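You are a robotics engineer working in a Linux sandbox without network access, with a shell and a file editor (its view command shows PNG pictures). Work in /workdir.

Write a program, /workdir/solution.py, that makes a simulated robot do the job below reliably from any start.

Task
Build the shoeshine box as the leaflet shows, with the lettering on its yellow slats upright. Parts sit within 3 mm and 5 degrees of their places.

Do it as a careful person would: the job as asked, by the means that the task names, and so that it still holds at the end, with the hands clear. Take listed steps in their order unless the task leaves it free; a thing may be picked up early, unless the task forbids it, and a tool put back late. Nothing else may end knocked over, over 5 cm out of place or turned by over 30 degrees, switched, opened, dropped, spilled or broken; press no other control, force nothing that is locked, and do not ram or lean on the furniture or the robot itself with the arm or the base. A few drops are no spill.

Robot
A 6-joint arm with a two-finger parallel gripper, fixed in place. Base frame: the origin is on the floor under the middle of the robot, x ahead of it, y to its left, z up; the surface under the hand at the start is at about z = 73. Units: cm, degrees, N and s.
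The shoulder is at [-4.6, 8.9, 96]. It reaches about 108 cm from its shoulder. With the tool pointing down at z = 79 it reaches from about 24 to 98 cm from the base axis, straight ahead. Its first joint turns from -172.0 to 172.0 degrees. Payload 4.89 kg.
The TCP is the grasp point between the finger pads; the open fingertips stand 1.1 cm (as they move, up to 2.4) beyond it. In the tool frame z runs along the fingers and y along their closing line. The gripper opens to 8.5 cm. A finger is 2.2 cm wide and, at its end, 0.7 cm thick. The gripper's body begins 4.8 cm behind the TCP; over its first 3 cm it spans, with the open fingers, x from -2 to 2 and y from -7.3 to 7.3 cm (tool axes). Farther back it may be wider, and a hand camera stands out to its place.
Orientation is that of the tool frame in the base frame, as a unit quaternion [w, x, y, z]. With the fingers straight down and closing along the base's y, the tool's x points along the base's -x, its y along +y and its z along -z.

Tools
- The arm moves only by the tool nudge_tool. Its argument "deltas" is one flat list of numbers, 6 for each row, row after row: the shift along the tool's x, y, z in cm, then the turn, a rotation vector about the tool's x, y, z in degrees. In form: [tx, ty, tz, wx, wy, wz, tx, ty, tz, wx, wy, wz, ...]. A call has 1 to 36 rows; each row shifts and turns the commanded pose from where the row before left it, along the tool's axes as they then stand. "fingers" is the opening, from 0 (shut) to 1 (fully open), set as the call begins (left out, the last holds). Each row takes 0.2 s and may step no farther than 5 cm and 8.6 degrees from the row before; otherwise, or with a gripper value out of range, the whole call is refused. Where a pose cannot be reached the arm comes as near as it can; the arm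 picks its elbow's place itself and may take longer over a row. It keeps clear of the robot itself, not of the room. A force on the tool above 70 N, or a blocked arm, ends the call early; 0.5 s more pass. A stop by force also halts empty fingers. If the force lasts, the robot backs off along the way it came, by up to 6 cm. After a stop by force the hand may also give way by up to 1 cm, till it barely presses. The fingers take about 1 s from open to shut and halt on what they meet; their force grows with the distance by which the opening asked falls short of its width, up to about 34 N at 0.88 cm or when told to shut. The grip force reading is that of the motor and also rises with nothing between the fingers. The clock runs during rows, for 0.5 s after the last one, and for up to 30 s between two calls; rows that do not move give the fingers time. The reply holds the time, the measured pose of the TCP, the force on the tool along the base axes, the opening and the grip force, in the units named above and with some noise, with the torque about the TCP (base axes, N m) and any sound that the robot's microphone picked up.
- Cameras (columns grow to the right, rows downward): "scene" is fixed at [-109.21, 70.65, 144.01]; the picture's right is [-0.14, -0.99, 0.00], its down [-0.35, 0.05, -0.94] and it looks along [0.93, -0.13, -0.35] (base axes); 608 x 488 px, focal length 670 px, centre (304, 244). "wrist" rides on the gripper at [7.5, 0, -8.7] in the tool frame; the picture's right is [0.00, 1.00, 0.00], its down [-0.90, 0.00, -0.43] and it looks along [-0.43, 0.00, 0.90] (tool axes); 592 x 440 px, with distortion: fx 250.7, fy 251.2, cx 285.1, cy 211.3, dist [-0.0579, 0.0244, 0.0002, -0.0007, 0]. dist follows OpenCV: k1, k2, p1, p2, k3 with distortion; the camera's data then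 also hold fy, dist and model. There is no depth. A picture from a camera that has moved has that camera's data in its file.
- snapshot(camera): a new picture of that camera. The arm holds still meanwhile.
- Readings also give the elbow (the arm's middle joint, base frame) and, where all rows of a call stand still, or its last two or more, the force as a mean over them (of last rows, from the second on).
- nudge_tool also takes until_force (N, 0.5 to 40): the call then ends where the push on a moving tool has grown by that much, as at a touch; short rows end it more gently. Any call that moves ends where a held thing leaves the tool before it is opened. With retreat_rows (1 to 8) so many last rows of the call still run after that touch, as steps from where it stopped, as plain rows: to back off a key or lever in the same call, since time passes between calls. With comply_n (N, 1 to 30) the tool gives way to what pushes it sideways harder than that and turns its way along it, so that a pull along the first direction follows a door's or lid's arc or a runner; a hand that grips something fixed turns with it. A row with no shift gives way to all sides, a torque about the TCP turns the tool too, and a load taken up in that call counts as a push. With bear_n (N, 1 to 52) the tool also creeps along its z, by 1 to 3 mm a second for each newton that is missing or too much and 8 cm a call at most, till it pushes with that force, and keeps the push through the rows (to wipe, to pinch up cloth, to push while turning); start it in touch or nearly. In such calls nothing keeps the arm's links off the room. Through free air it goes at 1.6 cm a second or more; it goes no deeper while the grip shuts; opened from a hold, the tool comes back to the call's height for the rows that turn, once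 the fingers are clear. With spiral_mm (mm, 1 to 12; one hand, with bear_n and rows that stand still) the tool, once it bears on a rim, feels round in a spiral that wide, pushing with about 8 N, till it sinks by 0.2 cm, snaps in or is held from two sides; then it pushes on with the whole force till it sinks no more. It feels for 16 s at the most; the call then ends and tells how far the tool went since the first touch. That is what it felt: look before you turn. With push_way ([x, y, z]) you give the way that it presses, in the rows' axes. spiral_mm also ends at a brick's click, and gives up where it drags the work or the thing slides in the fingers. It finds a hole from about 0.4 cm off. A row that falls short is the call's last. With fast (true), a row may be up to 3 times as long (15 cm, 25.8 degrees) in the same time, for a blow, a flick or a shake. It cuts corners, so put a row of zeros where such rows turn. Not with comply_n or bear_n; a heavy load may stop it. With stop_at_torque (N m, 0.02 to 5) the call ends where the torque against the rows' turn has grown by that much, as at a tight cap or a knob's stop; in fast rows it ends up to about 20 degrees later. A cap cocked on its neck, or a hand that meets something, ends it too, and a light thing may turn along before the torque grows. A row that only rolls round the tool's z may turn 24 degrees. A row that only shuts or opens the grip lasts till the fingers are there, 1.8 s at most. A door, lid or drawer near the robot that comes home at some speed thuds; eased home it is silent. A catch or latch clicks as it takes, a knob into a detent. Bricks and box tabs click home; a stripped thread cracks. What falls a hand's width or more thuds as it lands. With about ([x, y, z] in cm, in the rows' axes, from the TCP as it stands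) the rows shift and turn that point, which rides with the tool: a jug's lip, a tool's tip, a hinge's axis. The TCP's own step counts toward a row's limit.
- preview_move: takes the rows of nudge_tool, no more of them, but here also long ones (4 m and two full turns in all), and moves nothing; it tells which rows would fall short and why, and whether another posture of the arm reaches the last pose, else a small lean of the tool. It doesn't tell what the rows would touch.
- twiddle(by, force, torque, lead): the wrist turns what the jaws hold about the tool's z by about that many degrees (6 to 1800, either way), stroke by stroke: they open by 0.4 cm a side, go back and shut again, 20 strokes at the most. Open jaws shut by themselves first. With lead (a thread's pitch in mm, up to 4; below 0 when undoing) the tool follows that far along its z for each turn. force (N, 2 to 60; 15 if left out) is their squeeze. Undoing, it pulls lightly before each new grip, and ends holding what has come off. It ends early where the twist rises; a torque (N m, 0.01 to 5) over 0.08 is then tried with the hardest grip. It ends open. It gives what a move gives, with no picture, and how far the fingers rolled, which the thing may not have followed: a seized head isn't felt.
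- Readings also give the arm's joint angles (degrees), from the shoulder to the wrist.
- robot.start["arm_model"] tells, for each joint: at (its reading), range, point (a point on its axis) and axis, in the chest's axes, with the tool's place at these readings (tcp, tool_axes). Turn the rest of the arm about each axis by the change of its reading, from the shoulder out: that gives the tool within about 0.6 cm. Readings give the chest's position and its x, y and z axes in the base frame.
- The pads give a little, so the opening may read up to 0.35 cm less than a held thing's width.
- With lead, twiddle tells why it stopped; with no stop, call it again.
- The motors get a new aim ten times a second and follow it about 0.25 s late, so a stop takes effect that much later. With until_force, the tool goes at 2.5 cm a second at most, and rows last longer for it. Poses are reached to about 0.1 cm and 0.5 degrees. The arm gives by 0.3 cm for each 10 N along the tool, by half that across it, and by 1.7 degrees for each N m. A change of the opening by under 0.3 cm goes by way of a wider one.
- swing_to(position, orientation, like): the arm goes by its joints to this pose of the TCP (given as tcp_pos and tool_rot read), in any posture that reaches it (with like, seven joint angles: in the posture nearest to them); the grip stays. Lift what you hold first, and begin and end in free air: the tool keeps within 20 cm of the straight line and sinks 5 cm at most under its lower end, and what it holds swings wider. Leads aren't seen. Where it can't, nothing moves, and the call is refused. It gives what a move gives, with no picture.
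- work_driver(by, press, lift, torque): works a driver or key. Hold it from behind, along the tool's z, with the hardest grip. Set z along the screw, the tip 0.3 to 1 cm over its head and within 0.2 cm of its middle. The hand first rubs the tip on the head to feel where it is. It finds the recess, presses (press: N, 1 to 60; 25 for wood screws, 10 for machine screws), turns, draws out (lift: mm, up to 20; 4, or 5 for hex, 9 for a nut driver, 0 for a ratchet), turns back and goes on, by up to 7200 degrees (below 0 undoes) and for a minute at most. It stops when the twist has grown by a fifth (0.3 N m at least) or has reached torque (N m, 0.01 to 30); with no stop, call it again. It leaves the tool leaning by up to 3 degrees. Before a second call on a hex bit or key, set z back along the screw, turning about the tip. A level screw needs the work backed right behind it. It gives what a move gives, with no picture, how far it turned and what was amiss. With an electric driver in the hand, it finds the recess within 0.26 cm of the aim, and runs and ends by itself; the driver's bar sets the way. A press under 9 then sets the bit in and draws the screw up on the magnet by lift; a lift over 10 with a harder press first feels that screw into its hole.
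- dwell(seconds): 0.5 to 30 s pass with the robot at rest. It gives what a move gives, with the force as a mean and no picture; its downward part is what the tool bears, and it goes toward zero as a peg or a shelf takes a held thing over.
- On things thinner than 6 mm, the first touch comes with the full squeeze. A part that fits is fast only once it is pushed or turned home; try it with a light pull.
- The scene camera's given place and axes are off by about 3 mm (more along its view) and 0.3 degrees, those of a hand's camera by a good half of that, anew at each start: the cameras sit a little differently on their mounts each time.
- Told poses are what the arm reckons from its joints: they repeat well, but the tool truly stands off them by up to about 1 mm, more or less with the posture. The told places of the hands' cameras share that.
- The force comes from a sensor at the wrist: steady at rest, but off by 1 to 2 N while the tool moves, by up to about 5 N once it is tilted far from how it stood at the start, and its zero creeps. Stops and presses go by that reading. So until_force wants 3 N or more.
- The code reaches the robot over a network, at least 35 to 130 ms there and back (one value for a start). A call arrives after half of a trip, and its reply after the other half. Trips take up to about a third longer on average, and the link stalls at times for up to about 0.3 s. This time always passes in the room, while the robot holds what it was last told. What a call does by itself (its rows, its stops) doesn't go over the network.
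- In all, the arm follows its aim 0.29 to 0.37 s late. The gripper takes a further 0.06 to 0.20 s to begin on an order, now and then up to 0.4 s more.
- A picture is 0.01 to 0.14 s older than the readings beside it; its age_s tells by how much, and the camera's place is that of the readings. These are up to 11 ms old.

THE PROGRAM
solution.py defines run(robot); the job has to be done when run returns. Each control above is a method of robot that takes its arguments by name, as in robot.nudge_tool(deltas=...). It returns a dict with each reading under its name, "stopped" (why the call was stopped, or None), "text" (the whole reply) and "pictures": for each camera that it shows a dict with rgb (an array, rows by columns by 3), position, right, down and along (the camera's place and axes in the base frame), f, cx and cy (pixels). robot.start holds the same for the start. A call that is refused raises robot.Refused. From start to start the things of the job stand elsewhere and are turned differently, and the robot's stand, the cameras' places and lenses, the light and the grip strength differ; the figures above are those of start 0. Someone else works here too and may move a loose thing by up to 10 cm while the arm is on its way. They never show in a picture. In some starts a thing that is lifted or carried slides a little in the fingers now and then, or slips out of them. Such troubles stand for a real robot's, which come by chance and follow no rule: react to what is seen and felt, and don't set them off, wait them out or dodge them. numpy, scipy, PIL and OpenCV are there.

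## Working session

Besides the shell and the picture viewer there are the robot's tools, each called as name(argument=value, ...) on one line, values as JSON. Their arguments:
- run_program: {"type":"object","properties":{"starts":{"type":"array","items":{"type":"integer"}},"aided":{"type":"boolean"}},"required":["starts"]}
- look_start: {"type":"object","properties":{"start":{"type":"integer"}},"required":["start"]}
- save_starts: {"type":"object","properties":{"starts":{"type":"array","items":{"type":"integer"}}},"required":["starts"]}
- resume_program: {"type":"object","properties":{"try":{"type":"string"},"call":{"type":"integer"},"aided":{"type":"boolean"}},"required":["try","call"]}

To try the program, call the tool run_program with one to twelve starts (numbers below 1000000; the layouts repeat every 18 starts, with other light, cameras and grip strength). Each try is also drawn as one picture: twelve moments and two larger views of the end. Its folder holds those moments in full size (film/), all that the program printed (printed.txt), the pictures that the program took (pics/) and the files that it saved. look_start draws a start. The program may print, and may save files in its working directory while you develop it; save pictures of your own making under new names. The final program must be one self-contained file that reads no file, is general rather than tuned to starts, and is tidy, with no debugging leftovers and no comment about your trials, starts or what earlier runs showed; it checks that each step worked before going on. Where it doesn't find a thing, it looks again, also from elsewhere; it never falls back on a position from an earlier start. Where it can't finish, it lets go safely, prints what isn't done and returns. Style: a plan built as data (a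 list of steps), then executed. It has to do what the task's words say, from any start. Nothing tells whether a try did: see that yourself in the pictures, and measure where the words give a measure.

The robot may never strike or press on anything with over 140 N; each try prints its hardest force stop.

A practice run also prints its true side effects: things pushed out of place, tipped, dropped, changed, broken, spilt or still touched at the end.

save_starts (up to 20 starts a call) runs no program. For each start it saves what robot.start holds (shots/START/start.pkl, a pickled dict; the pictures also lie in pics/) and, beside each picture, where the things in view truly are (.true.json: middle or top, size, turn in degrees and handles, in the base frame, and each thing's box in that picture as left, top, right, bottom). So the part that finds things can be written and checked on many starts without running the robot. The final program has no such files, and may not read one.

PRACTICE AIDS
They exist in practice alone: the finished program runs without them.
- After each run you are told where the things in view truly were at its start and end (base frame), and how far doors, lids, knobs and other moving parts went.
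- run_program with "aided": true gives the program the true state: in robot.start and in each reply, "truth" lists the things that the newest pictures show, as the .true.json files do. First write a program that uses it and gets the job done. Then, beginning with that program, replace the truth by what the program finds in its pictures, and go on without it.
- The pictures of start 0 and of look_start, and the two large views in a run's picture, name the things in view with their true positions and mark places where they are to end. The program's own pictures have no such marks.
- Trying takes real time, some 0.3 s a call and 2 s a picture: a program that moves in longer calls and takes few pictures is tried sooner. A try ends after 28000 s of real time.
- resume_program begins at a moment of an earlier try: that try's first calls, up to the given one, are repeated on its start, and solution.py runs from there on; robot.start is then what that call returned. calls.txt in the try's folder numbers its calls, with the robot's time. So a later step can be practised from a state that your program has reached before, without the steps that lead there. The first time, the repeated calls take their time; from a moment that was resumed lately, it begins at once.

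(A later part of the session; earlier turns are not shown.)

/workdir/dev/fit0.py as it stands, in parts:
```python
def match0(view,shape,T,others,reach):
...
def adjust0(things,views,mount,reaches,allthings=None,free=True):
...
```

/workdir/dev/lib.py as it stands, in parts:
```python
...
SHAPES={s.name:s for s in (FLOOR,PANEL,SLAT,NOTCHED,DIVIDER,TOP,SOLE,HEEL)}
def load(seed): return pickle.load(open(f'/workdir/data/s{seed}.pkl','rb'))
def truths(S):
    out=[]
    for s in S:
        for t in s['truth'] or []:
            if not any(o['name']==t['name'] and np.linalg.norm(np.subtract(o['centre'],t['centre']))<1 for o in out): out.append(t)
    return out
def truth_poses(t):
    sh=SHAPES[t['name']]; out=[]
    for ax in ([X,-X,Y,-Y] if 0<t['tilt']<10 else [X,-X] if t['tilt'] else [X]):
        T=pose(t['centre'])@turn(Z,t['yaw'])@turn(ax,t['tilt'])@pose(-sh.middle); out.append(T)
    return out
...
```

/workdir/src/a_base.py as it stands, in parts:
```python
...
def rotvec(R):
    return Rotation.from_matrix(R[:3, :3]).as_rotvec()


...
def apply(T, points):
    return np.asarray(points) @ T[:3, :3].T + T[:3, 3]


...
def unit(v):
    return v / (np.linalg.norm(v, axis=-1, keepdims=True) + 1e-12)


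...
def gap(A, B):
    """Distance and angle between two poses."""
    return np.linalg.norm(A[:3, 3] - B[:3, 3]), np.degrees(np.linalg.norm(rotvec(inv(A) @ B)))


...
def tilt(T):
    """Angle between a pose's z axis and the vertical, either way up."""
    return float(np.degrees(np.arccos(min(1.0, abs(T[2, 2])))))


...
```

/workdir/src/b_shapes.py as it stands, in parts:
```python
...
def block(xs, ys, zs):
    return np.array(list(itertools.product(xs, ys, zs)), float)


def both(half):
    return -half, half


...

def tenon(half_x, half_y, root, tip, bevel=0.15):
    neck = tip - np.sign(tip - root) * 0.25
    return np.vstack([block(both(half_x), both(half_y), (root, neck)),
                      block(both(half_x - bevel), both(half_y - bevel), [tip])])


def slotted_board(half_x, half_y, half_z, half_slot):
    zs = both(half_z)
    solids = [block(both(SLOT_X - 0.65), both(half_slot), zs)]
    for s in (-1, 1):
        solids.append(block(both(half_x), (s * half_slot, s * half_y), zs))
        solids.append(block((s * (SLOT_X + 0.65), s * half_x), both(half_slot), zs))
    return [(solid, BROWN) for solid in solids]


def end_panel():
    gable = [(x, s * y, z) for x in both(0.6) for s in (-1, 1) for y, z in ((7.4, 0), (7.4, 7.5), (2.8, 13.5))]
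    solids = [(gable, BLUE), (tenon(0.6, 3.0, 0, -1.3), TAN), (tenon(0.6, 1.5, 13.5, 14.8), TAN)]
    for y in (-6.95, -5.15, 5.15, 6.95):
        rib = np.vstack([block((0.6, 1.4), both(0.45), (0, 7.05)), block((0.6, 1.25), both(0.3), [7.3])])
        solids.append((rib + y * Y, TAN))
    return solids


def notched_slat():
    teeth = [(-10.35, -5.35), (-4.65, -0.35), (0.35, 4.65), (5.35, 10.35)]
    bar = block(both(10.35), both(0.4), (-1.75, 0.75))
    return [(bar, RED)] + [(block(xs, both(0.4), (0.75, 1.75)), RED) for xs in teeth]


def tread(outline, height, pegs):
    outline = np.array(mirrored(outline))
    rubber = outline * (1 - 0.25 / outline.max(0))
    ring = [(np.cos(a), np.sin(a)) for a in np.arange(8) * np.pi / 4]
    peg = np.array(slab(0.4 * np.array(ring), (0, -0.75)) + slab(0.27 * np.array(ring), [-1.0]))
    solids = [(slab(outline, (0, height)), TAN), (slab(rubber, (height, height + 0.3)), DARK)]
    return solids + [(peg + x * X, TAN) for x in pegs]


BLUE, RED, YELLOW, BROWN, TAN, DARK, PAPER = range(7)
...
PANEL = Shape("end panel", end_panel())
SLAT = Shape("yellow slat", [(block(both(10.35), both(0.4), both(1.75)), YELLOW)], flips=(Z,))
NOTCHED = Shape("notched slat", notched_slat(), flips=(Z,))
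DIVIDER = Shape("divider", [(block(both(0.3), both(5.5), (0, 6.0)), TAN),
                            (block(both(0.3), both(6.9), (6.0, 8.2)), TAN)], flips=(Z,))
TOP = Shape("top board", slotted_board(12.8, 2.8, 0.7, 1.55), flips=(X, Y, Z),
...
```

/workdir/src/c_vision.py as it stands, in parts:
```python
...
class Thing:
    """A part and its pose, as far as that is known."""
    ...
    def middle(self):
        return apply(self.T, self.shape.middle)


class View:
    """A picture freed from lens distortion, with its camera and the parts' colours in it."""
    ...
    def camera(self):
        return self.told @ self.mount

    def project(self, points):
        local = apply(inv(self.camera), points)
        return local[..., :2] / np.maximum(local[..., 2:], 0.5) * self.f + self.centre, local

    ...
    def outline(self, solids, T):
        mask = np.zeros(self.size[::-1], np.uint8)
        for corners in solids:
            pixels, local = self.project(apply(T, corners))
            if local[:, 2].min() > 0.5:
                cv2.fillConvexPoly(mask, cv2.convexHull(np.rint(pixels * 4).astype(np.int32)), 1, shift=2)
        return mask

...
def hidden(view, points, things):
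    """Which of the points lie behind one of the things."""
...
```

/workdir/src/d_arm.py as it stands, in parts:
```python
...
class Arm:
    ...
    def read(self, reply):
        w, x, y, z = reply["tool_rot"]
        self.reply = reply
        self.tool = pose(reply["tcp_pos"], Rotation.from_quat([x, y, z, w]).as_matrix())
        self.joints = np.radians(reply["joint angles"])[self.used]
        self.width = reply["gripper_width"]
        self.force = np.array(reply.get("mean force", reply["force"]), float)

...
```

View /workdir/v/a.png

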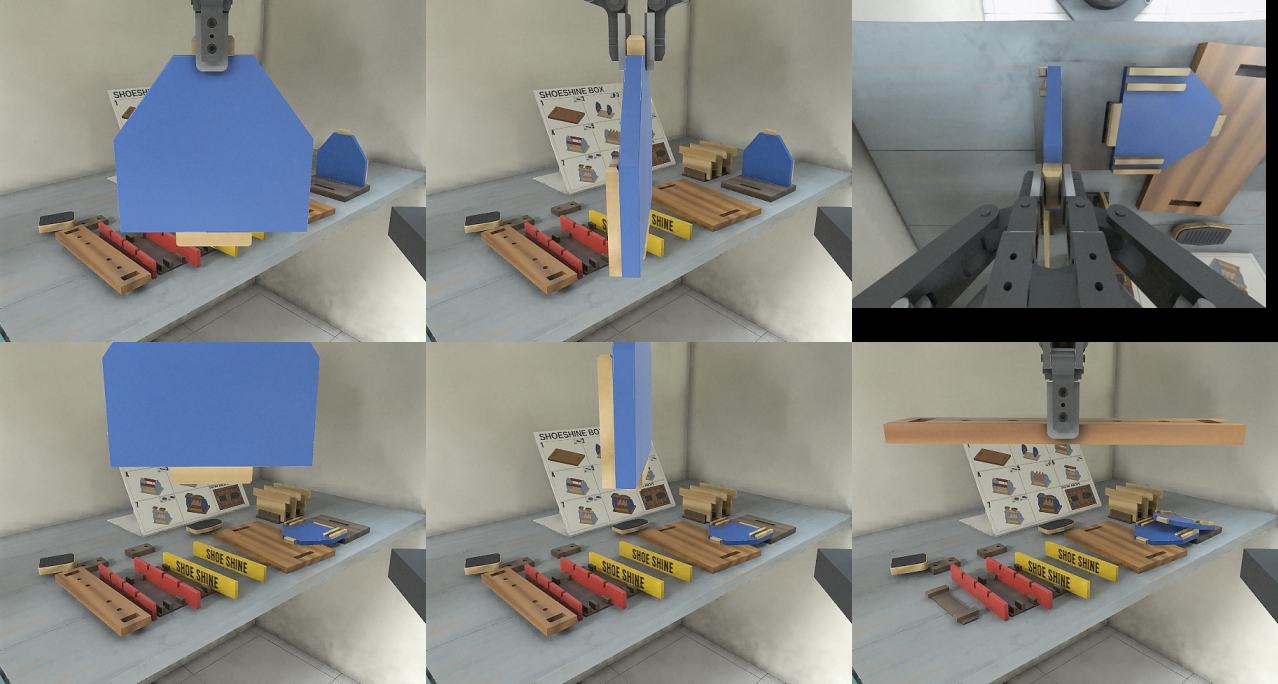

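```bash
cd /workdir; python3 - <<'EOF'
import re
s=open('src/b_shapes.py').read()
old=s[s.index('def tenon('):s.index('def slotted_board')]
s=s.replace(old,'''def bevelled(xs, ys, root, tip, bevel=0.13, length=0.2):
    """A block that narrows at its tip."""
    inset = np.array([bevel, -bevel])
    neck = tip - np.sign(tip - root) * length
    return np.vstack([block(xs, ys, (root, neck)), block(xs + inset, ys + inset, [tip])])


''')
old=s[s.index('def end_panel'):s.index('def tread')]
s=s.replace(old,'''def end_panel():
    gable = [(x, s * y, z) for x in both(0.6) for s in (-1, 1) for y, z in ((7.4, 0), (7.4, 7.5), (2.8, 13.5))]
    ribs = [bevelled((0.6, 1.4), (y - 0.45, y + 0.45), 0, 7.3) for y in (-6.95, -5.15, 5.15, 6.95)]
    tenons = [bevelled(both(0.6), both(3.0), 0, -1.3), bevelled(both(0.6), both(1.5), 13.5, 14.8, 0.18, 0.28)]
    return [(gable, BLUE)] + [(solid, TAN) for solid in tenons + ribs]


def notched_slat():
    teeth = [(-10.35, -5.35), (-4.65, -0.35), (0.35, 4.65), (5.35, 10.35)]
    bar = bevelled(both(10.35), both(0.4), 0.55, -1.75)
    return [(bar, RED)] + [(bevelled(xs, both(0.4), 0.55, 1.75), RED) for xs in teeth]


''')
s=s.replace('[(block(both(10.35), both(0.4), both(1.75)), YELLOW)]','[(bevelled(both(10.35), both(0.4), 1.75, -1.75), YELLOW)]')
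s=s.replace('''[(block(both(0.3), both(5.5), (0, 6.0)), TAN),
                            (block(both(0.3), both(6.9), (6.0, 8.2)), TAN)]''','''[(bevelled(both(0.3), both(5.4), 5.85, 0, 0.1, 0.15), TAN),
                            (block(both(0.3), both(6.9), (5.85, 8.2)), TAN)]''')
s=s.replace('1 - 0.25 / outline','1 - 0.2 / outline')
open('src/b_shapes.py','w').write(s)
EOF
cat > dev/mkref.py <<'EOF'
exec(open('/workdir/dev/lib.py').read()); exec(open('/workdir/dev/fit0.py').read())
ref={}
for seed in [4]+[s for s in range(18,36) if s!=22]:
    S=load(seed); mount=np.eye(4)
    V=[View(s['pic'],mount,s['tool'],8.5) for s in S if s['tag']=='survey']
    tr=[t for t in truths(S) if t['name'] in SHAPES]
    things=[Thing(SHAPES[t['name']],truth_poses(t)[0]) for t in tr]
    adjust0([th for th,t in zip(things,tr) if t['tilt']==0],V,mount,[4,3,2],things)
    for th,t in zip(things,tr):
        if t['tilt']:
            best=[]
            for T in truth_poses(t):
                th.T=T; res=adjust0([th],V,mount,[3,2,2,1.5],things,False)
                sc=0
                for v in V:
                    m=match0(v,th.shape,th.T,[o for o in things if o is not th],1.5)
                    if m: sc+=(m[4]*(np.abs(m[3])<0.5)).sum()
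                best.append((sc-50*gap(th.T,T)[0],th.T))
            th.T=max(best,key=lambda b:b[0])[1]
    res=adjust0(things,V,mount,[2,1.5,1.5])
    err=np.array([th.middle-t['centre'] for th,t in zip(things,tr)])
    print(seed,len(tr),mount[:3,3],np.degrees(rotvec(mount)),'mean',err.mean(0),'max',np.abs(err-err.mean(0)).max(0),'dt',np.round([tilt(th.T)-min(t['tilt'],180-t['tilt']) for th,t in zip(things,tr)]).astype(int).tolist())
    ref[seed]=(mount,[(t.shape.name,t.T) for t in things])
pickle.dump(ref,open('data/ref.pkl','wb'))
EOF
time python3 dev/mkref.py
```

```text
4 13 [-0.089  0.001  0.001] [-0.028 -0.08  -0.03 ] mean [ 0.071 -0.032 -0.04 ] max [0.078 0.056 0.133] dt [0, 0, 0, 0, 0, 0, 0, 0, 0, 0, 0, 0, 0]
18 13 [-0.151 -0.046 -0.015] [-0.02  -0.103 -0.031] mean [-0.019 -0.056 -0.066] max [0.054 0.039 0.122] dt [0, 0, 0, 0, 0, 0, 0, 0, 0, 0, 0, 1, 2]
19 13 [-0.066  0.105  0.046] [-0.004  0.02  -0.036] mean [ 0.057 -0.013  0.105] max [0.064 0.046 0.117] dt [0, 0, 0, 1, 1, 1, 0, 0, 0, 0, 0, 0, 1]
20 13 [-0.044  0.074  0.035] [0.085 0.038 0.242] mean [ 0.143 -0.036  0.101] max [0.087 0.133 0.772] dt [0, 0, 0, 0, 1, 0, 0, 0, 1, 0, 1, 1, 2]
21 13 [-0.01  -0.067 -0.032] [0.09  0.136 0.058] mean [ 0.077 -0.008 -0.481] max [0.059 0.066 0.16 ] dt [1, 0, 0, 1, 0, 0, 1, 0, 1, 1, 0, 1, 1]
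23 13 [-0.004  0.131  0.061] [-0.024  0.014  0.112] mean [0.001 0.055 0.038] max [0.062 0.047 0.112] dt [0, 0, 0, 1, 0, 1, 0, 0, 1, 1, 1, 1, 1]
24 13 [ 0.111 -0.027 -0.014] [ 0.067 -0.142 -0.036] mean [-0.02   0.008 -0.156] max [0.07  0.098 0.172] dt [0, 0, 0, -1, 0, 2, 1, 0, 0, 1, 0, 1, 3]
25 13 [0.129 0.051 0.026] [-0.046 -0.145 -0.121] mean [-0.059  0.     0.081] max [0.056 0.086 0.134] dt [0, 0, 0, 1, 0, 0, 0, 0, 0, 0, 1, 1, 1]
26 13 [-0.01  -0.021 -0.01 ] [-0.114 -0.185 -0.177] mean [-0.075 -0.042 -0.077] max [0.065 0.049 0.084] dt [0, 0, 0, -1, 0, 0, 0, 0, 0, 0, 0, 1, 1]
27 13 [ 0.029 -0.223 -0.11 ] [ 0.036 -0.095  0.106] mean [-0.045  0.006 -0.66 ] max [0.163 0.151 0.361] dt [0, 0, 0, -11, 1, 1, 0, 0, 0, 1, 0, 1, 1]
28 13 [0.003 0.124 0.059] [-0.03  -0.165  0.061] mean [ 0.008 -0.02   0.147] max [0.071 0.074 0.173] dt [0, 0, 0, 1, 0, 1, 0, 0, 0, 1, 0, 1, 1]
29 13 [0.034 0.23  0.109] [-0.101  0.089 -0.01 ] mean [ 0.003  0.026 -0.01 ] max [0.091 0.107 0.113] dt [0, 0, 1, 0, 0, 2, 0, 1, 1, 1, 0, 1, 1]
30 13 [0.005 0.097 0.051] [-0.027 -0.043  0.119] mean [-0.056 -0.048 -0.02 ] max [0.081 0.083 0.154] dt [0, 0, 0, 0, 0, 0, -1, 0, 0, 0, 1, 1, 1]
31 13 [-0.024 -0.148 -0.072] [ 0.045 -0.136 -0.088] mean [ 0.042  0.012 -0.135] max [0.066 0.075 0.155] dt [0, 0, 0, 0, 0, 1, 0, 0, 0, 0, -1, 1, 1]
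32 13 [-0.025  0.034  0.017] [-0.047 -0.116  0.11 ] mean [ 0.013  0.039 -0.208] max [0.081 0.052 0.16 ] dt [0, 0, 0, 0, 1, 0, 0, 0, 0, 0, 0, 1, 0]
33 13 [ 0.063 -0.093 -0.045] [ 0.104 -0.175  0.159] mean [ 0.054  0.064 -0.022] max [0.079 0.066 0.112] dt [0, 0, 0, 0, 0, 0, 0, 0, 0, 0, -1, 2, 0]
34 13 [ 0.118 -0.075 -0.038] [ 0.04  -0.009  0.196] mean [ 0.016  0.023 -0.147] max [0.084 0.066 0.101] dt [0, 0, 0, 0, 0, 0, 0, 0, 0, 1, 0, 1, 2]
35 13 [-0.149 -0.095 -0.045] [-0.1   -0.039 -0.034] mean [ 0.064  0.009 -0.086] max [0.109 0.065 0.151] dt [0, 0, 0, 1, 0, 1, 0, 0, 0, 1, 0, 0, 1]
real	0m20.752s
user	0m21.091s
sys	0m0.188s
```

```bash
cd /workdir; cat > dev/colstat.py <<'EOF'
exec(open('/workdir/dev/lib.py').read())
ref=pickle.load(open('data/ref.pkl','rb'))
rng=np.random.default_rng(0); D=[]
for seed,(mount,th) in ref.items():
    if seed==20: continue
    S=load(seed); things=[Thing(SHAPES[n],T) for n,T in th]
    for vi,s in enumerate(S):
        if s['tag']!='survey': continue
        v=View(s['pic'],mount,s['tool'],8.5); im=cv2.GaussianBlur(v.image.astype('f4'),(0,0),0.6)
        occ=sum(v.outline(t.shape.solids,t.T) for t in things)
        mid=np.mean([t.middle for t in things],0)
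        P=np.c_[rng.normal(mid[:2],[20,20],(1500,2)),np.full(1500,73.)]
        hull=ConvexHull(np.array([t.middle[:2] for t in things])); P=P[(P[:,:2]@hull.equations[:,:2].T+hull.equations[:,2]).max(1)<1]
        uv,_=v.project(P); ok=(v.at(v.clear,uv)>0)&(v.at(cv2.dilate(occ,np.ones((5,5))),uv)==0)
        D+=[(seed,vi,7,*c) for c in v.at(im,uv[ok])]
        for t in things:
            P=apply(t.T,t.shape.skin[:250]); N=t.shape.skin_normal[:250]@t.T[:3,:3].T; uv,_=v.project(P)
            ok=(v.at(v.clear,uv)>0)&((unit(v.camera[:3,3]-P)*N).sum(1)>0.1)&(P[:,2]>74.3 if t.shape in (DIVIDER,PANEL) else True)&(v.at(cv2.erode(v.outline(t.shape.solids,t.T),np.ones((3,3))),uv)>0)
            ok&=~hidden(v,P+0.02*N,things)
            col=t.shape.skin_colour[:250].copy()
            if t.shape in (SOLE,HEEL): col[col==TAN]=6
            D+=[(seed,vi,k,*c) for k,c in zip(col[ok],v.at(im,uv[ok]))]
D=np.array(D); np.save('data/cols.npy',D)
pal=[(255,80,0),(0,0,255),(0,255,255),(0,100,200),(100,255,100),(255,0,255),(255,255,0),(160,160,160)]
def feat(c,w):
    c=c*w; m=c.mean(1)+8
    return (c[:,0]-c[:,1])/m,((c[:,0]+c[:,1])/2-c[:,2])/m
W=np.ones((len(D),3))
for seed in np.unique(D[:,0]):
    k=D[:,0]==seed; t=D[k&(D[:,2]==7),3:]; w=np.median(t.mean(1,keepdims=True)/(t+1),0); W[k]=w; print(int(seed),w,np.median(t),end=' | ')
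ims=[]
for w in (np.ones(3),W):
    a,b=feat(D[:,3:],w); im=np.zeros((700,700,3),'uint8')
    for i in rng.permutation(len(D))[:150000]:
        x,y=int(250+a[i]*250),int(400-b[i]*250)
        if 0<=x<700 and 0<=y<700: im[y,x]=pal[int(D[i,2])]
    cv2.drawMarker(im,(250,400),(255,255,255)); ims.append(im)
cv2.imwrite('v/a.png',np.hstack(ims))
h=np.degrees(np.arctan2(b,a)); r=np.hypot(a,b); print()
for k,n in enumerate('blue red yellow brown tan dark rim table'.split()):
    m=D[:,2]==k; print(n,m.sum(),'hue',np.percentile(h[m&(r>0.12)],[1,5,25,50,75,95,99]).round(),'sat',np.percentile(r[m],[1,5,25,50,75,95,99]).round(2),'lum',np.percentile(D[m,3:].mean(1),[1,5,50,95]).round())
EOF
python3 dev/colstat.py
```

```text
4 [1.024 0.969 0.972] 77.86656951904297 | 18 [1.026 0.972 0.974] 94.8674430847168 | 19 [1.043 0.981 0.948] 99.3346939086914 | 21 [1.069 0.989 0.925] 109.93836975097656 | 23 [0.984 0.957 1.028] 89.1512222290039 | 24 [0.979 0.969 1.019] 90.34238815307617 | 25 [0.995 0.965 0.996] 68.00084686279297 | 26 [0.986 0.972 0.996] 66.03166961669922 | 27 [0.945 0.98  1.017] 49.251617431640625 | 28 [1.026 0.975 0.974] 108.58493423461914 | 29 [1.073 0.96  0.945] 91.88499450683594 | 30 [0.952 0.974 1.049] 99.83844757080078 | 31 [1.068 0.989 0.915] 75.89013671875 | 32 [0.953 0.976 1.024] 63.70586395263672 | 33 [0.964 0.986 1.002] 61.55211067199707 | 34 [0.992 0.984 0.986] 80.86511611938477 | 35 [1.045 0.969 0.962] 101.62891006469727 | 
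blue 11714 hue [-112. -111. -109. -106. -103.  -95.  -72.] sat [0.08 0.18 0.4  0.57 0.73 0.89 0.98] lum [11. 18. 43. 83.]
red 16270 hue [24. 28. 29. 30. 31. 35. 42.] sat [0.38 0.63 0.97 1.17 1.34 1.5  1.6 ] lum [11. 16. 38. 91.]
yellow 21019 hue [54. 61. 66. 68. 70. 72. 73.] sat [0.28 0.43 0.67 0.81 0.93 1.08 1.16] lum [ 10.  18.  56. 135.]
brown 22024 hue [39. 45. 49. 51. 52. 54. 55.] sat [0.14 0.26 0.47 0.57 0.66 0.75 0.85] lum [ 13.  30.  83. 122.]
tan 26167 hue [48. 54. 57. 59. 60. 63. 65.] sat [0.08 0.22 0.42 0.52 0.59 0.67 0.73] lum [ 11.  18.  46. 108.]
dark 15450 hue [34. 47. 55. 58. 60. 64. 69.] sat [0.   0.01 0.02 0.04 0.08 0.33 0.4 ] lum [15. 19. 35. 60.]
rim 4032 hue [53. 56. 59. 60. 61. 63. 65.] sat [0.14 0.24 0.36 0.42 0.47 0.56 0.62] lum [ 18.  28.  66. 115.]
table 40057 hue [39. 44. 50. 53. 55. 62. 70.] sat [0.   0.   0.01 0.02 0.05 0.26 0.37] lum [ 20.  37.  84. 127.]
```

View /workdir/v/a.png

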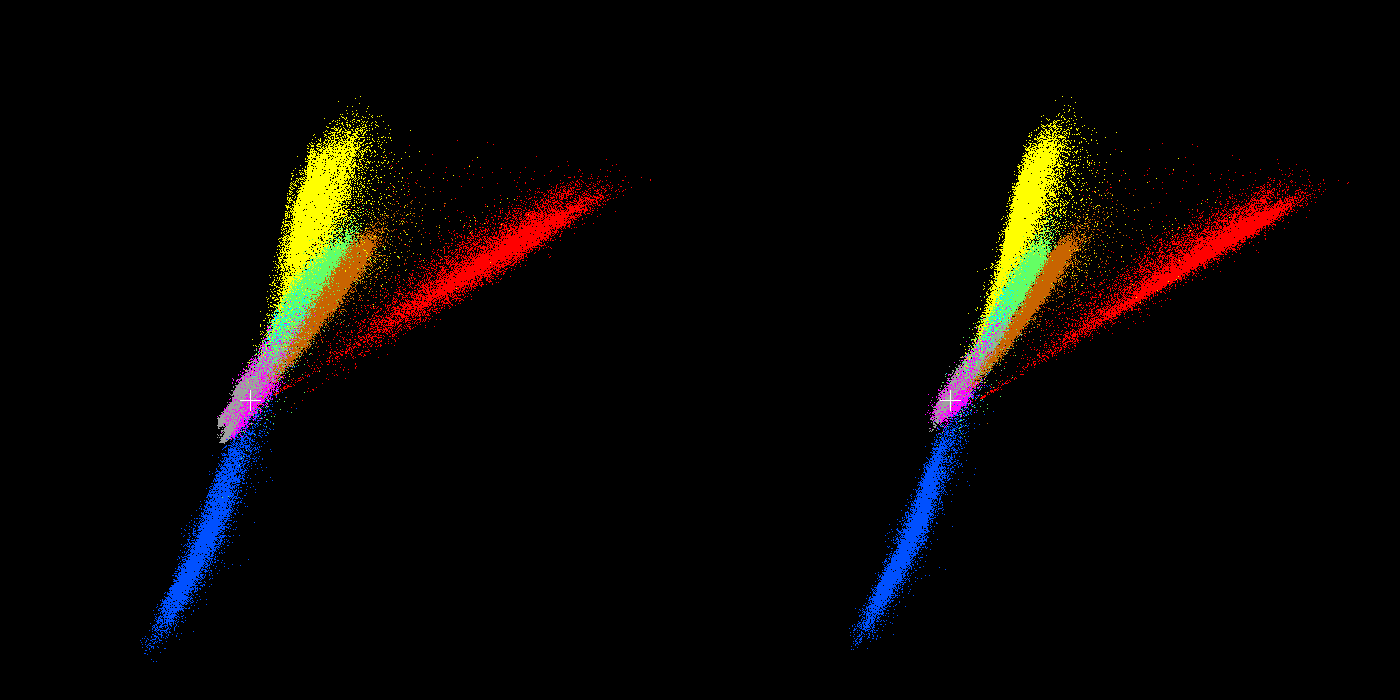

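```bash
cd /workdir; ls -la . src dev data runs; cat src/a_base.py src/b_shapes.py
```

```text
.:
total 52
drwxr-xr-x 10 agent agent 4096 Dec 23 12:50 .
drwxr-xr-x 22 root  root  4096 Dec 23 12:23 ..
drwxr-xr-x  2 agent agent 4096 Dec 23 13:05 data
drwxr-xr-x  2 agent agent 4096 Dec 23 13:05 dev
drwxr-xr-x  2 agent agent 4096 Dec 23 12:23 pics
drwxr-xr-x 25 agent agent 4096 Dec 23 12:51 runs
drwxr-xr-x 20 agent agent 4096 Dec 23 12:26 shots
-rw-r--r--  1 agent agent 7151 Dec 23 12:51 solution.py
drwxr-xr-x  2 agent agent 4096 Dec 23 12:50 src
drwxr-xr-x  3 agent agent 4096 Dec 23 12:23 start0
drwxr-xr-x  2 agent agent 4096 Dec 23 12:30 v

data:
total 188484
drwxr-xr-x  2 agent agent     4096 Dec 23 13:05 .
drwxr-xr-x 10 agent agent     4096 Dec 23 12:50 ..
-rw-r--r--  1 agent agent  7523312 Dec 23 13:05 cols.npy
-rw-r--r--  1 agent agent     2503 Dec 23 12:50 fit4.pkl
-rw-r--r--  1 agent agent    41609 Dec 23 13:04 ref.pkl
-rw-r--r--  1 agent agent 10299463 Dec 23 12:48 s18.pkl
-rw-r--r--  1 agent agent 10299599 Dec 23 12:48 s19.pkl
-rw-r--r--  1 agent agent 10299182 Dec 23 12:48 s20.pkl
-rw-r--r--  1 agent agent 10299182 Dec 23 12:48 s21.pkl
-rw-r--r--  1 agent agent 10299463 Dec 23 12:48 s23.pkl
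-rw-r--r--  1 agent agent 10299602 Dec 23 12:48 s24.pkl
-rw-r--r--  1 agent agent 10299599 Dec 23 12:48 s25.pkl
-rw-r--r--  1 agent agent 10299182 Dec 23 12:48 s26.pkl
-rw-r--r--  1 agent agent 10299182 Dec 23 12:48 s27.pkl
-rw-r--r--  1 agent agent 10299898 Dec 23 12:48 s28.pkl
-rw-r--r--  1 agent agent 10299741 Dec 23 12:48 s29.pkl
-rw-r--r--  1 agent agent 10299599 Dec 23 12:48 s30.pkl
-rw-r--r--  1 agent agent 10299756 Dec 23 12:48 s31.pkl
-rw-r--r--  1 agent agent 10299738 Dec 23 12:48 s32.pkl
-rw-r--r--  1 agent agent 10299321 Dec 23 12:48 s33.pkl
-rw-r--r--  1 agent agent 10299599 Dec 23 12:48 s34.pkl
-rw-r--r--  1 agent agent 10299895 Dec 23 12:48 s35.pkl
-rw-r--r--  1 agent agent 10300034 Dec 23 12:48 s4.pkl

dev:
total 44
drwxr-xr-x  2 agent agent 4096 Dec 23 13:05 .
drwxr-xr-x 10 agent agent 4096 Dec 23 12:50 ..
-rw-r--r--  1 agent agent 2546 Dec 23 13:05 colstat.py
-rw-r--r--  1 agent agent 1864 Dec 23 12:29 exlib.py
-rw-r--r--  1 agent agent 2478 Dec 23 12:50 fit0.py
-rw-r--r--  1 agent agent 1475 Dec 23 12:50 lib.py
-rw-r--r--  1 agent agent 1383 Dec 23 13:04 mkref.py
-rw-r--r--  1 agent agent  906 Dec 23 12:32 mont.py
-rw-r--r--  1 agent agent 1255 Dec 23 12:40 ortho.py
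-rw-r--r--  1 agent agent  485 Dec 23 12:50 t1.py
-rw-r--r--  1 agent agent  971 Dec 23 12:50 t2.py

runs:
total 100
drwxr-xr-x 25 agent agent 4096 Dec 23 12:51 .
drwxr-xr-x 10 agent agent 4096 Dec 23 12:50 ..
drwxr-xr-x  4 agent agent 4096 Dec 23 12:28 002_start4
drwxr-xr-x  4 agent agent 4096 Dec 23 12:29 003_start4
drwxr-xr-x  4 agent agent 4096 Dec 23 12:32 004_start4
drwxr-xr-x  4 agent agent 4096 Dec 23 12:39 005_start4
drwxr-xr-x  4 agent agent 4096 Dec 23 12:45 006_start18
drwxr-xr-x  4 agent agent 4096 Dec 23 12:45 006_start19
drwxr-xr-x  4 agent agent 4096 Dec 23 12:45 006_start20
drwxr-xr-x  4 agent agent 4096 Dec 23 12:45 006_start21
drwxr-xr-x  4 agent agent 4096 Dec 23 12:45 006_start23
drwxr-xr-x  4 agent agent 4096 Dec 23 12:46 006_start4
drwxr-xr-x  4 agent agent 4096 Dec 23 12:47 007_start24
drwxr-xr-x  4 agent agent 4096 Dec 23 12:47 007_start25
drwxr-xr-x  4 agent agent 4096 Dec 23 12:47 007_start26
drwxr-xr-x  4 agent agent 4096 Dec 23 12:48 007_start27
drwxr-xr-x  4 agent agent 4096 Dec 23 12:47 007_start28
drwxr-xr-x  4 agent agent 4096 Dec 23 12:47 007_start29
drwxr-xr-x  4 agent agent 4096 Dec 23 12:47 007_start30
drwxr-xr-x  4 agent agent 4096 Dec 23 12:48 007_start31
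drwxr-xr-x  4 agent agent 4096 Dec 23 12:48 007_start32
drwxr-xr-x  4 agent agent 4096 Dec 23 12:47 007_start33
drwxr-xr-x  4 agent agent 4096 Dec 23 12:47 007_start34
drwxr-xr-x  4 agent agent 4096 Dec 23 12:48 007_start35
drwxr-xr-x  4 agent agent 4096 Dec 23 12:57 008_start4

src:
total 32
drwxr-xr-x  2 agent agent 4096 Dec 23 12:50 .
drwxr-xr-x 10 agent agent 4096 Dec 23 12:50 ..
-rw-r--r--  1 agent agent 2154 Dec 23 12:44 a_base.py
-rw-r--r--  1 agent agent 9173 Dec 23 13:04 b_shapes.py
-rw-r--r--  1 agent agent 4009 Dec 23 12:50 c_vision.py
-rw-r--r--  1 agent agent 3795 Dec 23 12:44 d_arm.py
"""Builds the shoeshine box of the leaflet. Lengths are in cm, poses are 4 x 4 matrices."""
import itertools

import cv2
import numpy as np
from scipy import ndimage
from scipy.spatial import ConvexHull
from scipy.spatial.transform import Rotation

TABLE = 73.0
X, Y, Z = np.eye(3)


class Trouble(Exception):
    """An action did not work out."""


def note(*words):
    print(*words, flush=True)


# ---------------------------------------------------------------- poses

def pose(position=(0, 0, 0), rotation=None):
    T = np.eye(4)
    T[:3, 3] = position
    if rotation is not None:
        T[:3, :3] = rotation
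    return T


def matrix(rotvec):
    return cv2.Rodrigues(np.array(rotvec, float))[0]


def rotvec(R):
    return Rotation.from_matrix(R[:3, :3]).as_rotvec()


def shift(x=0.0, y=0.0, z=0.0):
    return pose((x, y, z))


def turn(axis, degrees):
    return pose(rotation=matrix(np.asarray(axis) * np.radians(degrees)))


def inv(T):
    return pose(-T[:3, :3].T @ T[:3, 3], T[:3, :3].T)


def apply(T, points):
    return np.asarray(points) @ T[:3, :3].T + T[:3, 3]


def raised(T, height):
    return shift(z=height) @ T


def unit(v):
    return v / (np.linalg.norm(v, axis=-1, keepdims=True) + 1e-12)


def wrap(degrees):
    return (degrees + 180.0) % 360.0 - 180.0


def heading(v):
    return float(np.degrees(np.arctan2(v[1], v[0])))


def gap(A, B):
    """Distance and angle between two poses."""
    return np.linalg.norm(A[:3, 3] - B[:3, 3]), np.degrees(np.linalg.norm(rotvec(inv(A) @ B)))


def lean_and_yaw(R):
    """Splits a rotation into a lean (rotation vector) that follows a turn about the vertical."""
    axis = np.cross(Z, R[:3, 2])
    lean = unit(axis) * np.arctan2(np.linalg.norm(axis), R[2, 2])
    return lean, heading(matrix(-lean) @ R[:3, 0])


def tilt(T):
    """Angle between a pose's z axis and the vertical, either way up."""
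    return float(np.degrees(np.arccos(min(1.0, abs(T[2, 2])))))


DOWN = turn(Y, 180)


def hand_pose(position, yaw, lean=(0, 0, 0)):
    """Fingers down, with the hand camera looking toward the heading yaw."""
    return pose(position, matrix(lean)) @ turn(Z, yaw) @ DOWN


# ---------------------------------------------------------------- shapes

class Shape:
    """A union of convex solids, each given as (corners, colour), sampled along its edges and faces."""

    def __init__(self, name, solids, circles=(), flips=(), spacing=0.4):
        self.name = name
        self.flips = [np.eye(4)] + [turn(axis, 180) for axis in flips]
        self.hulls = [ConvexHull(np.array(corners, float)) for corners, _ in solids]
        self.colours = [colour for _, colour in solids]
        self.solids = [hull.points[hull.vertices] for hull in self.hulls]
        planes = [np.unique(hull.equations.round(5), axis=0) for hull in self.hulls]
        most = max(map(len, planes))
        self.planes = np.array([np.resize(p, (most, 4)) for p in planes], np.float32)
        self.corners = np.vstack(self.solids)
        self.middle = (self.corners.min(0) + self.corners.max(0)) / 2
        self.radius = np.linalg.norm(self.corners - self.middle, axis=1).max()
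        self.sample_edges(circles, spacing)
        self.sample_faces(1.5 * spacing)

    def distance(self, points):
        """How far points lie outside the shape; below zero inside."""
        points = np.asarray(points, np.float32)
        return (self.planes[..., :3] @ points.T + self.planes[..., 3:]).max(1).min(0)

    def hit(self, origin, rays):
        """For each ray, the multiple of its length at which it enters the shape."""
        result = np.full(len(rays), np.inf)
        near = np.linalg.norm(np.cross(unit(rays), self.middle - origin), axis=1) < self.radius
        if near.any():
            rate = self.planes[..., :3] @ rays[near].T.astype(np.float32)
            rate[np.abs(rate) < 1e-7] = 1e-7
            t = -(self.planes[..., :3] @ origin.astype(np.float32) + self.planes[..., 3])[..., None] / rate
            enter, leave = np.where(rate < 0, t, -np.inf).max(1), np.where(rate > 0, t, np.inf).min(1)
            result[near] = np.where((enter < leave) & (enter > 0), enter, np.inf).min(0)
        return result

    def sample_edges(self, circles, spacing):
        rows = []
        for hull, colour in zip(self.hulls, self.colours):
            for i, face in enumerate(hull.simplices):
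                for k, j in enumerate(hull.neighbors[i]):
                    n1, n2 = hull.equations[i, :3], hull.equations[j, :3]
                    if i < j and n1 @ n2 < 0.999:
                        a, b = hull.points[np.delete(face, k)]
                        count = int(round(np.linalg.norm(b - a) / spacing))
                        rows += [[*a + (b - a) * (s + 0.5) / count, *unit(b - a), *n1, *n2, colour]
                                 for s in range(count)]
        rows = np.array(rows)
        point, n1, n2 = rows[:, :3], rows[:, 6:9], rows[:, 9:12]
        bare = [self.distance(point + 0.03 * a - 0.01 * unit(b - a * (a * b).sum(1)[:, None])) > 0
                for a, b in ((n1, n2), (n2, n1))]
        rows = [*rows[bare[0] & bare[1]]]
        for centre, radius, up in circles:
            for angle in np.arange(12) * np.pi / 6:
                out = np.array([np.cos(angle), np.sin(angle), 0])
                rows.append([*centre + radius * out, *np.cross(Z, out), *up * Z, *-out, self.colours[0]])
        rows = np.array(rows)
        self.edge, self.edge_way = rows[:, :3], rows[:, 3:6]
        self.edge_normals, self.edge_colour = rows[:, 6:12].reshape(-1, 2, 3), rows[:, 12].astype(int)

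    def sample_faces(self, spacing):
        rows, rng = [], np.random.default_rng(0)
        for hull, colour in zip(self.hulls, self.colours):
            for face, plane in zip(hull.simplices, hull.equations):
                a, b, c = hull.points[face]
                count = np.linalg.norm(np.cross(b - a, c - a)) / 2 / spacing ** 2
                rows += [[*p, *plane[:3], colour]
                         for p in rng.dirichlet([1, 1, 1], int(count + rng.random())) @ [a, b, c]]
        rows = np.array(rows)
        rows = rng.permutation(rows[self.distance(rows[:, :3] + 0.03 * rows[:, 3:6]) > 0])
        self.skin, self.skin_normal, self.skin_colour = rows[:, :3], rows[:, 3:6], rows[:, 6].astype(int)


def block(xs, ys, zs):
    return np.array(list(itertools.product(xs, ys, zs)), float)


def both(half):
    return -half, half


def mirrored(outline):
    return list(outline) + [(a, -b) for a, b in outline]


def slab(outline, zs):
    return [(x, y, z) for x, y in outline for z in zs]


def bevelled(xs, ys, root, tip, bevel=0.13, length=0.2):
    """A block that narrows at its tip."""
    inset = np.array([bevel, -bevel])
    neck = tip - np.sign(tip - root) * length
    return np.vstack([block(xs, ys, (root, neck)), block(xs + inset, ys + inset, [tip])])


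def slotted_board(half_x, half_y, half_z, half_slot):
    zs = both(half_z)
    solids = [block(both(SLOT_X - 0.65), both(half_slot), zs)]
    for s in (-1, 1):
        solids.append(block(both(half_x), (s * half_slot, s * half_y), zs))
        solids.append(block((s * (SLOT_X + 0.65), s * half_x), both(half_slot), zs))
    return [(solid, BROWN) for solid in solids]


def end_panel():
    gable = [(x, s * y, z) for x in both(0.6) for s in (-1, 1) for y, z in ((7.4, 0), (7.4, 7.5), (2.8, 13.5))]
    ribs = [bevelled((0.6, 1.4), (y - 0.45, y + 0.45), 0, 7.3) for y in (-6.95, -5.15, 5.15, 6.95)]
    tenons = [bevelled(both(0.6), both(3.0), 0, -1.3), bevelled(both(0.6), both(1.5), 13.5, 14.8, 0.18, 0.28)]
    return [(gable, BLUE)] + [(solid, TAN) for solid in tenons + ribs]


def notched_slat():
    teeth = [(-10.35, -5.35), (-4.65, -0.35), (0.35, 4.65), (5.35, 10.35)]
    bar = bevelled(both(10.35), both(0.4), 0.55, -1.75)
    return [(bar, RED)] + [(bevelled(xs, both(0.4), 0.55, 1.75), RED) for xs in teeth]


def tread(outline, height, pegs):
    outline = np.array(mirrored(outline))
    rubber = outline * (1 - 0.2 / outline.max(0))
    ring = [(np.cos(a), np.sin(a)) for a in np.arange(8) * np.pi / 4]
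    peg = np.array(slab(0.4 * np.array(ring), (0, -0.75)) + slab(0.27 * np.array(ring), [-1.0]))
    solids = [(slab(outline, (0, height)), TAN), (slab(rubber, (height, height + 0.3)), DARK)]
    return solids + [(peg + x * X, TAN) for x in pegs]


BLUE, RED, YELLOW, BROWN, TAN, DARK, PAPER = range(7)
SLOT_X, GROOVE_Y, NOTCH_X, HOLES_X = 11.0, 6.05, 5.0, (4.0, 7.6)

FLOOR = Shape("floor board", slotted_board(13.5, 8.2, 0.8, 3.05), flips=(Z,))
PANEL = Shape("end panel", end_panel())
SLAT = Shape("yellow slat", [(bevelled(both(10.35), both(0.4), 1.75, -1.75), YELLOW)], flips=(Z,))
NOTCHED = Shape("notched slat", notched_slat(), flips=(Z,))
DIVIDER = Shape("divider", [(bevelled(both(0.3), both(5.4), 5.85, 0, 0.1, 0.15), TAN),
                            (block(both(0.3), both(6.9), (5.85, 8.2)), TAN)], flips=(Z,))
TOP = Shape("top board", slotted_board(12.8, 2.8, 0.7, 1.55), flips=(X, Y, Z),
            circles=[(np.array([s * x, 0, 0.7 * up]), 0.45, up) for x in HOLES_X for s in (-1, 1) for up in (-1, 1)])
SOLE = Shape("sole tread", tread([(-5.35, 1.9), (-5.05, 2.25), (-0.35, 2.85), (3.6, 2.25), (4.5, 1.85),
                                  (5.15, 1.1), (5.35, 0.4)], 1.0, (-2.45, 1.15)), spacing=0.25)
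HEEL = Shape("heel tread", tread([(-3.7, 1.3), (-3.5, 1.95), (-3.0, 2.4), (-2.3, 2.55), (3.35, 2.35),
                                  (3.7, 2.0)], 1.6, (-0.9, 2.7)), spacing=0.25)


def fingertip(width):
    """How far the fingertips stand beyond the TCP at this opening."""
    return -3.27 + np.sqrt(5.715 ** 2 - (width / 2 - 0.48) ** 2)


def hand_shape(width, known={}):
    """The gripper at an opening, with its camera, in the tool frame."""
    width = round(min(max(width, 0.0), 8.5), 1)
    if width not in known:
        tip, w = fingertip(width), width / 2
        elbow = np.array([5.6 + 0.9 * np.sqrt(width / 8.5), -6.3 - 2.3 * width / 8.5])
        solids = []
        for s in (-1, 1):
            def link(half_x, *joints):
                return [(x, s * (y + 0.6 * dy), z + 0.6 * dz) for x in both(half_x) for y, z in joints
                        for dy, dz in ((1, 0), (0.7, 0.7), (0, 1), (-0.7, 0.7), (-1, 0), (0, -1), (0.7, -0.7))]
            solids += [block(both(1.1), (s * w, s * (w + 0.65)), (tip - 3.75, tip)),
                       block(both(0.8), (s * (w + 0.6), s * (w + 1.3)), (tip - 4.0, tip - 0.65)),
                       link(1.35, (w + 0.75, tip - 4.3), (w + 2.4, tip - 4.9)),
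                       link(1.95, (w + 0.75, tip - 4.9), (1.27, -7.5)),
                       link(1.35, (w + 2.4, tip - 4.9), elbow, (3.5, -9.5))]
        ring = [(3.8 * np.cos(a), 3.8 * np.sin(a)) for a in np.arange(12) * np.pi / 6]
        solids += [np.vstack([block(both(1.5), both(2.2), [-4.85]), block(both(1.5), both(4.2), (-8.2, -10.2))]),
                   slab(ring, (-10.2, -19.0)), block((-5.5, -3.3), both(1.3), (-12.0, -8.2)),
                   [(x, y, z) for y in both(1.3) for x, z in ((6.35, -9.4), (8.75, -8.3), (9.75, -10.5), (7.4, -11.6))],
                   [(x, y, z) for y in both(0.6) for x, z in ((3.7, -12.6), (3.7, -11.6), (6.8, -10.3), (7.2, -11.1))]]
        known[width] = Shape("hand", [(solid, DARK) for solid in solids], spacing=0.8)
    return known[width]
```

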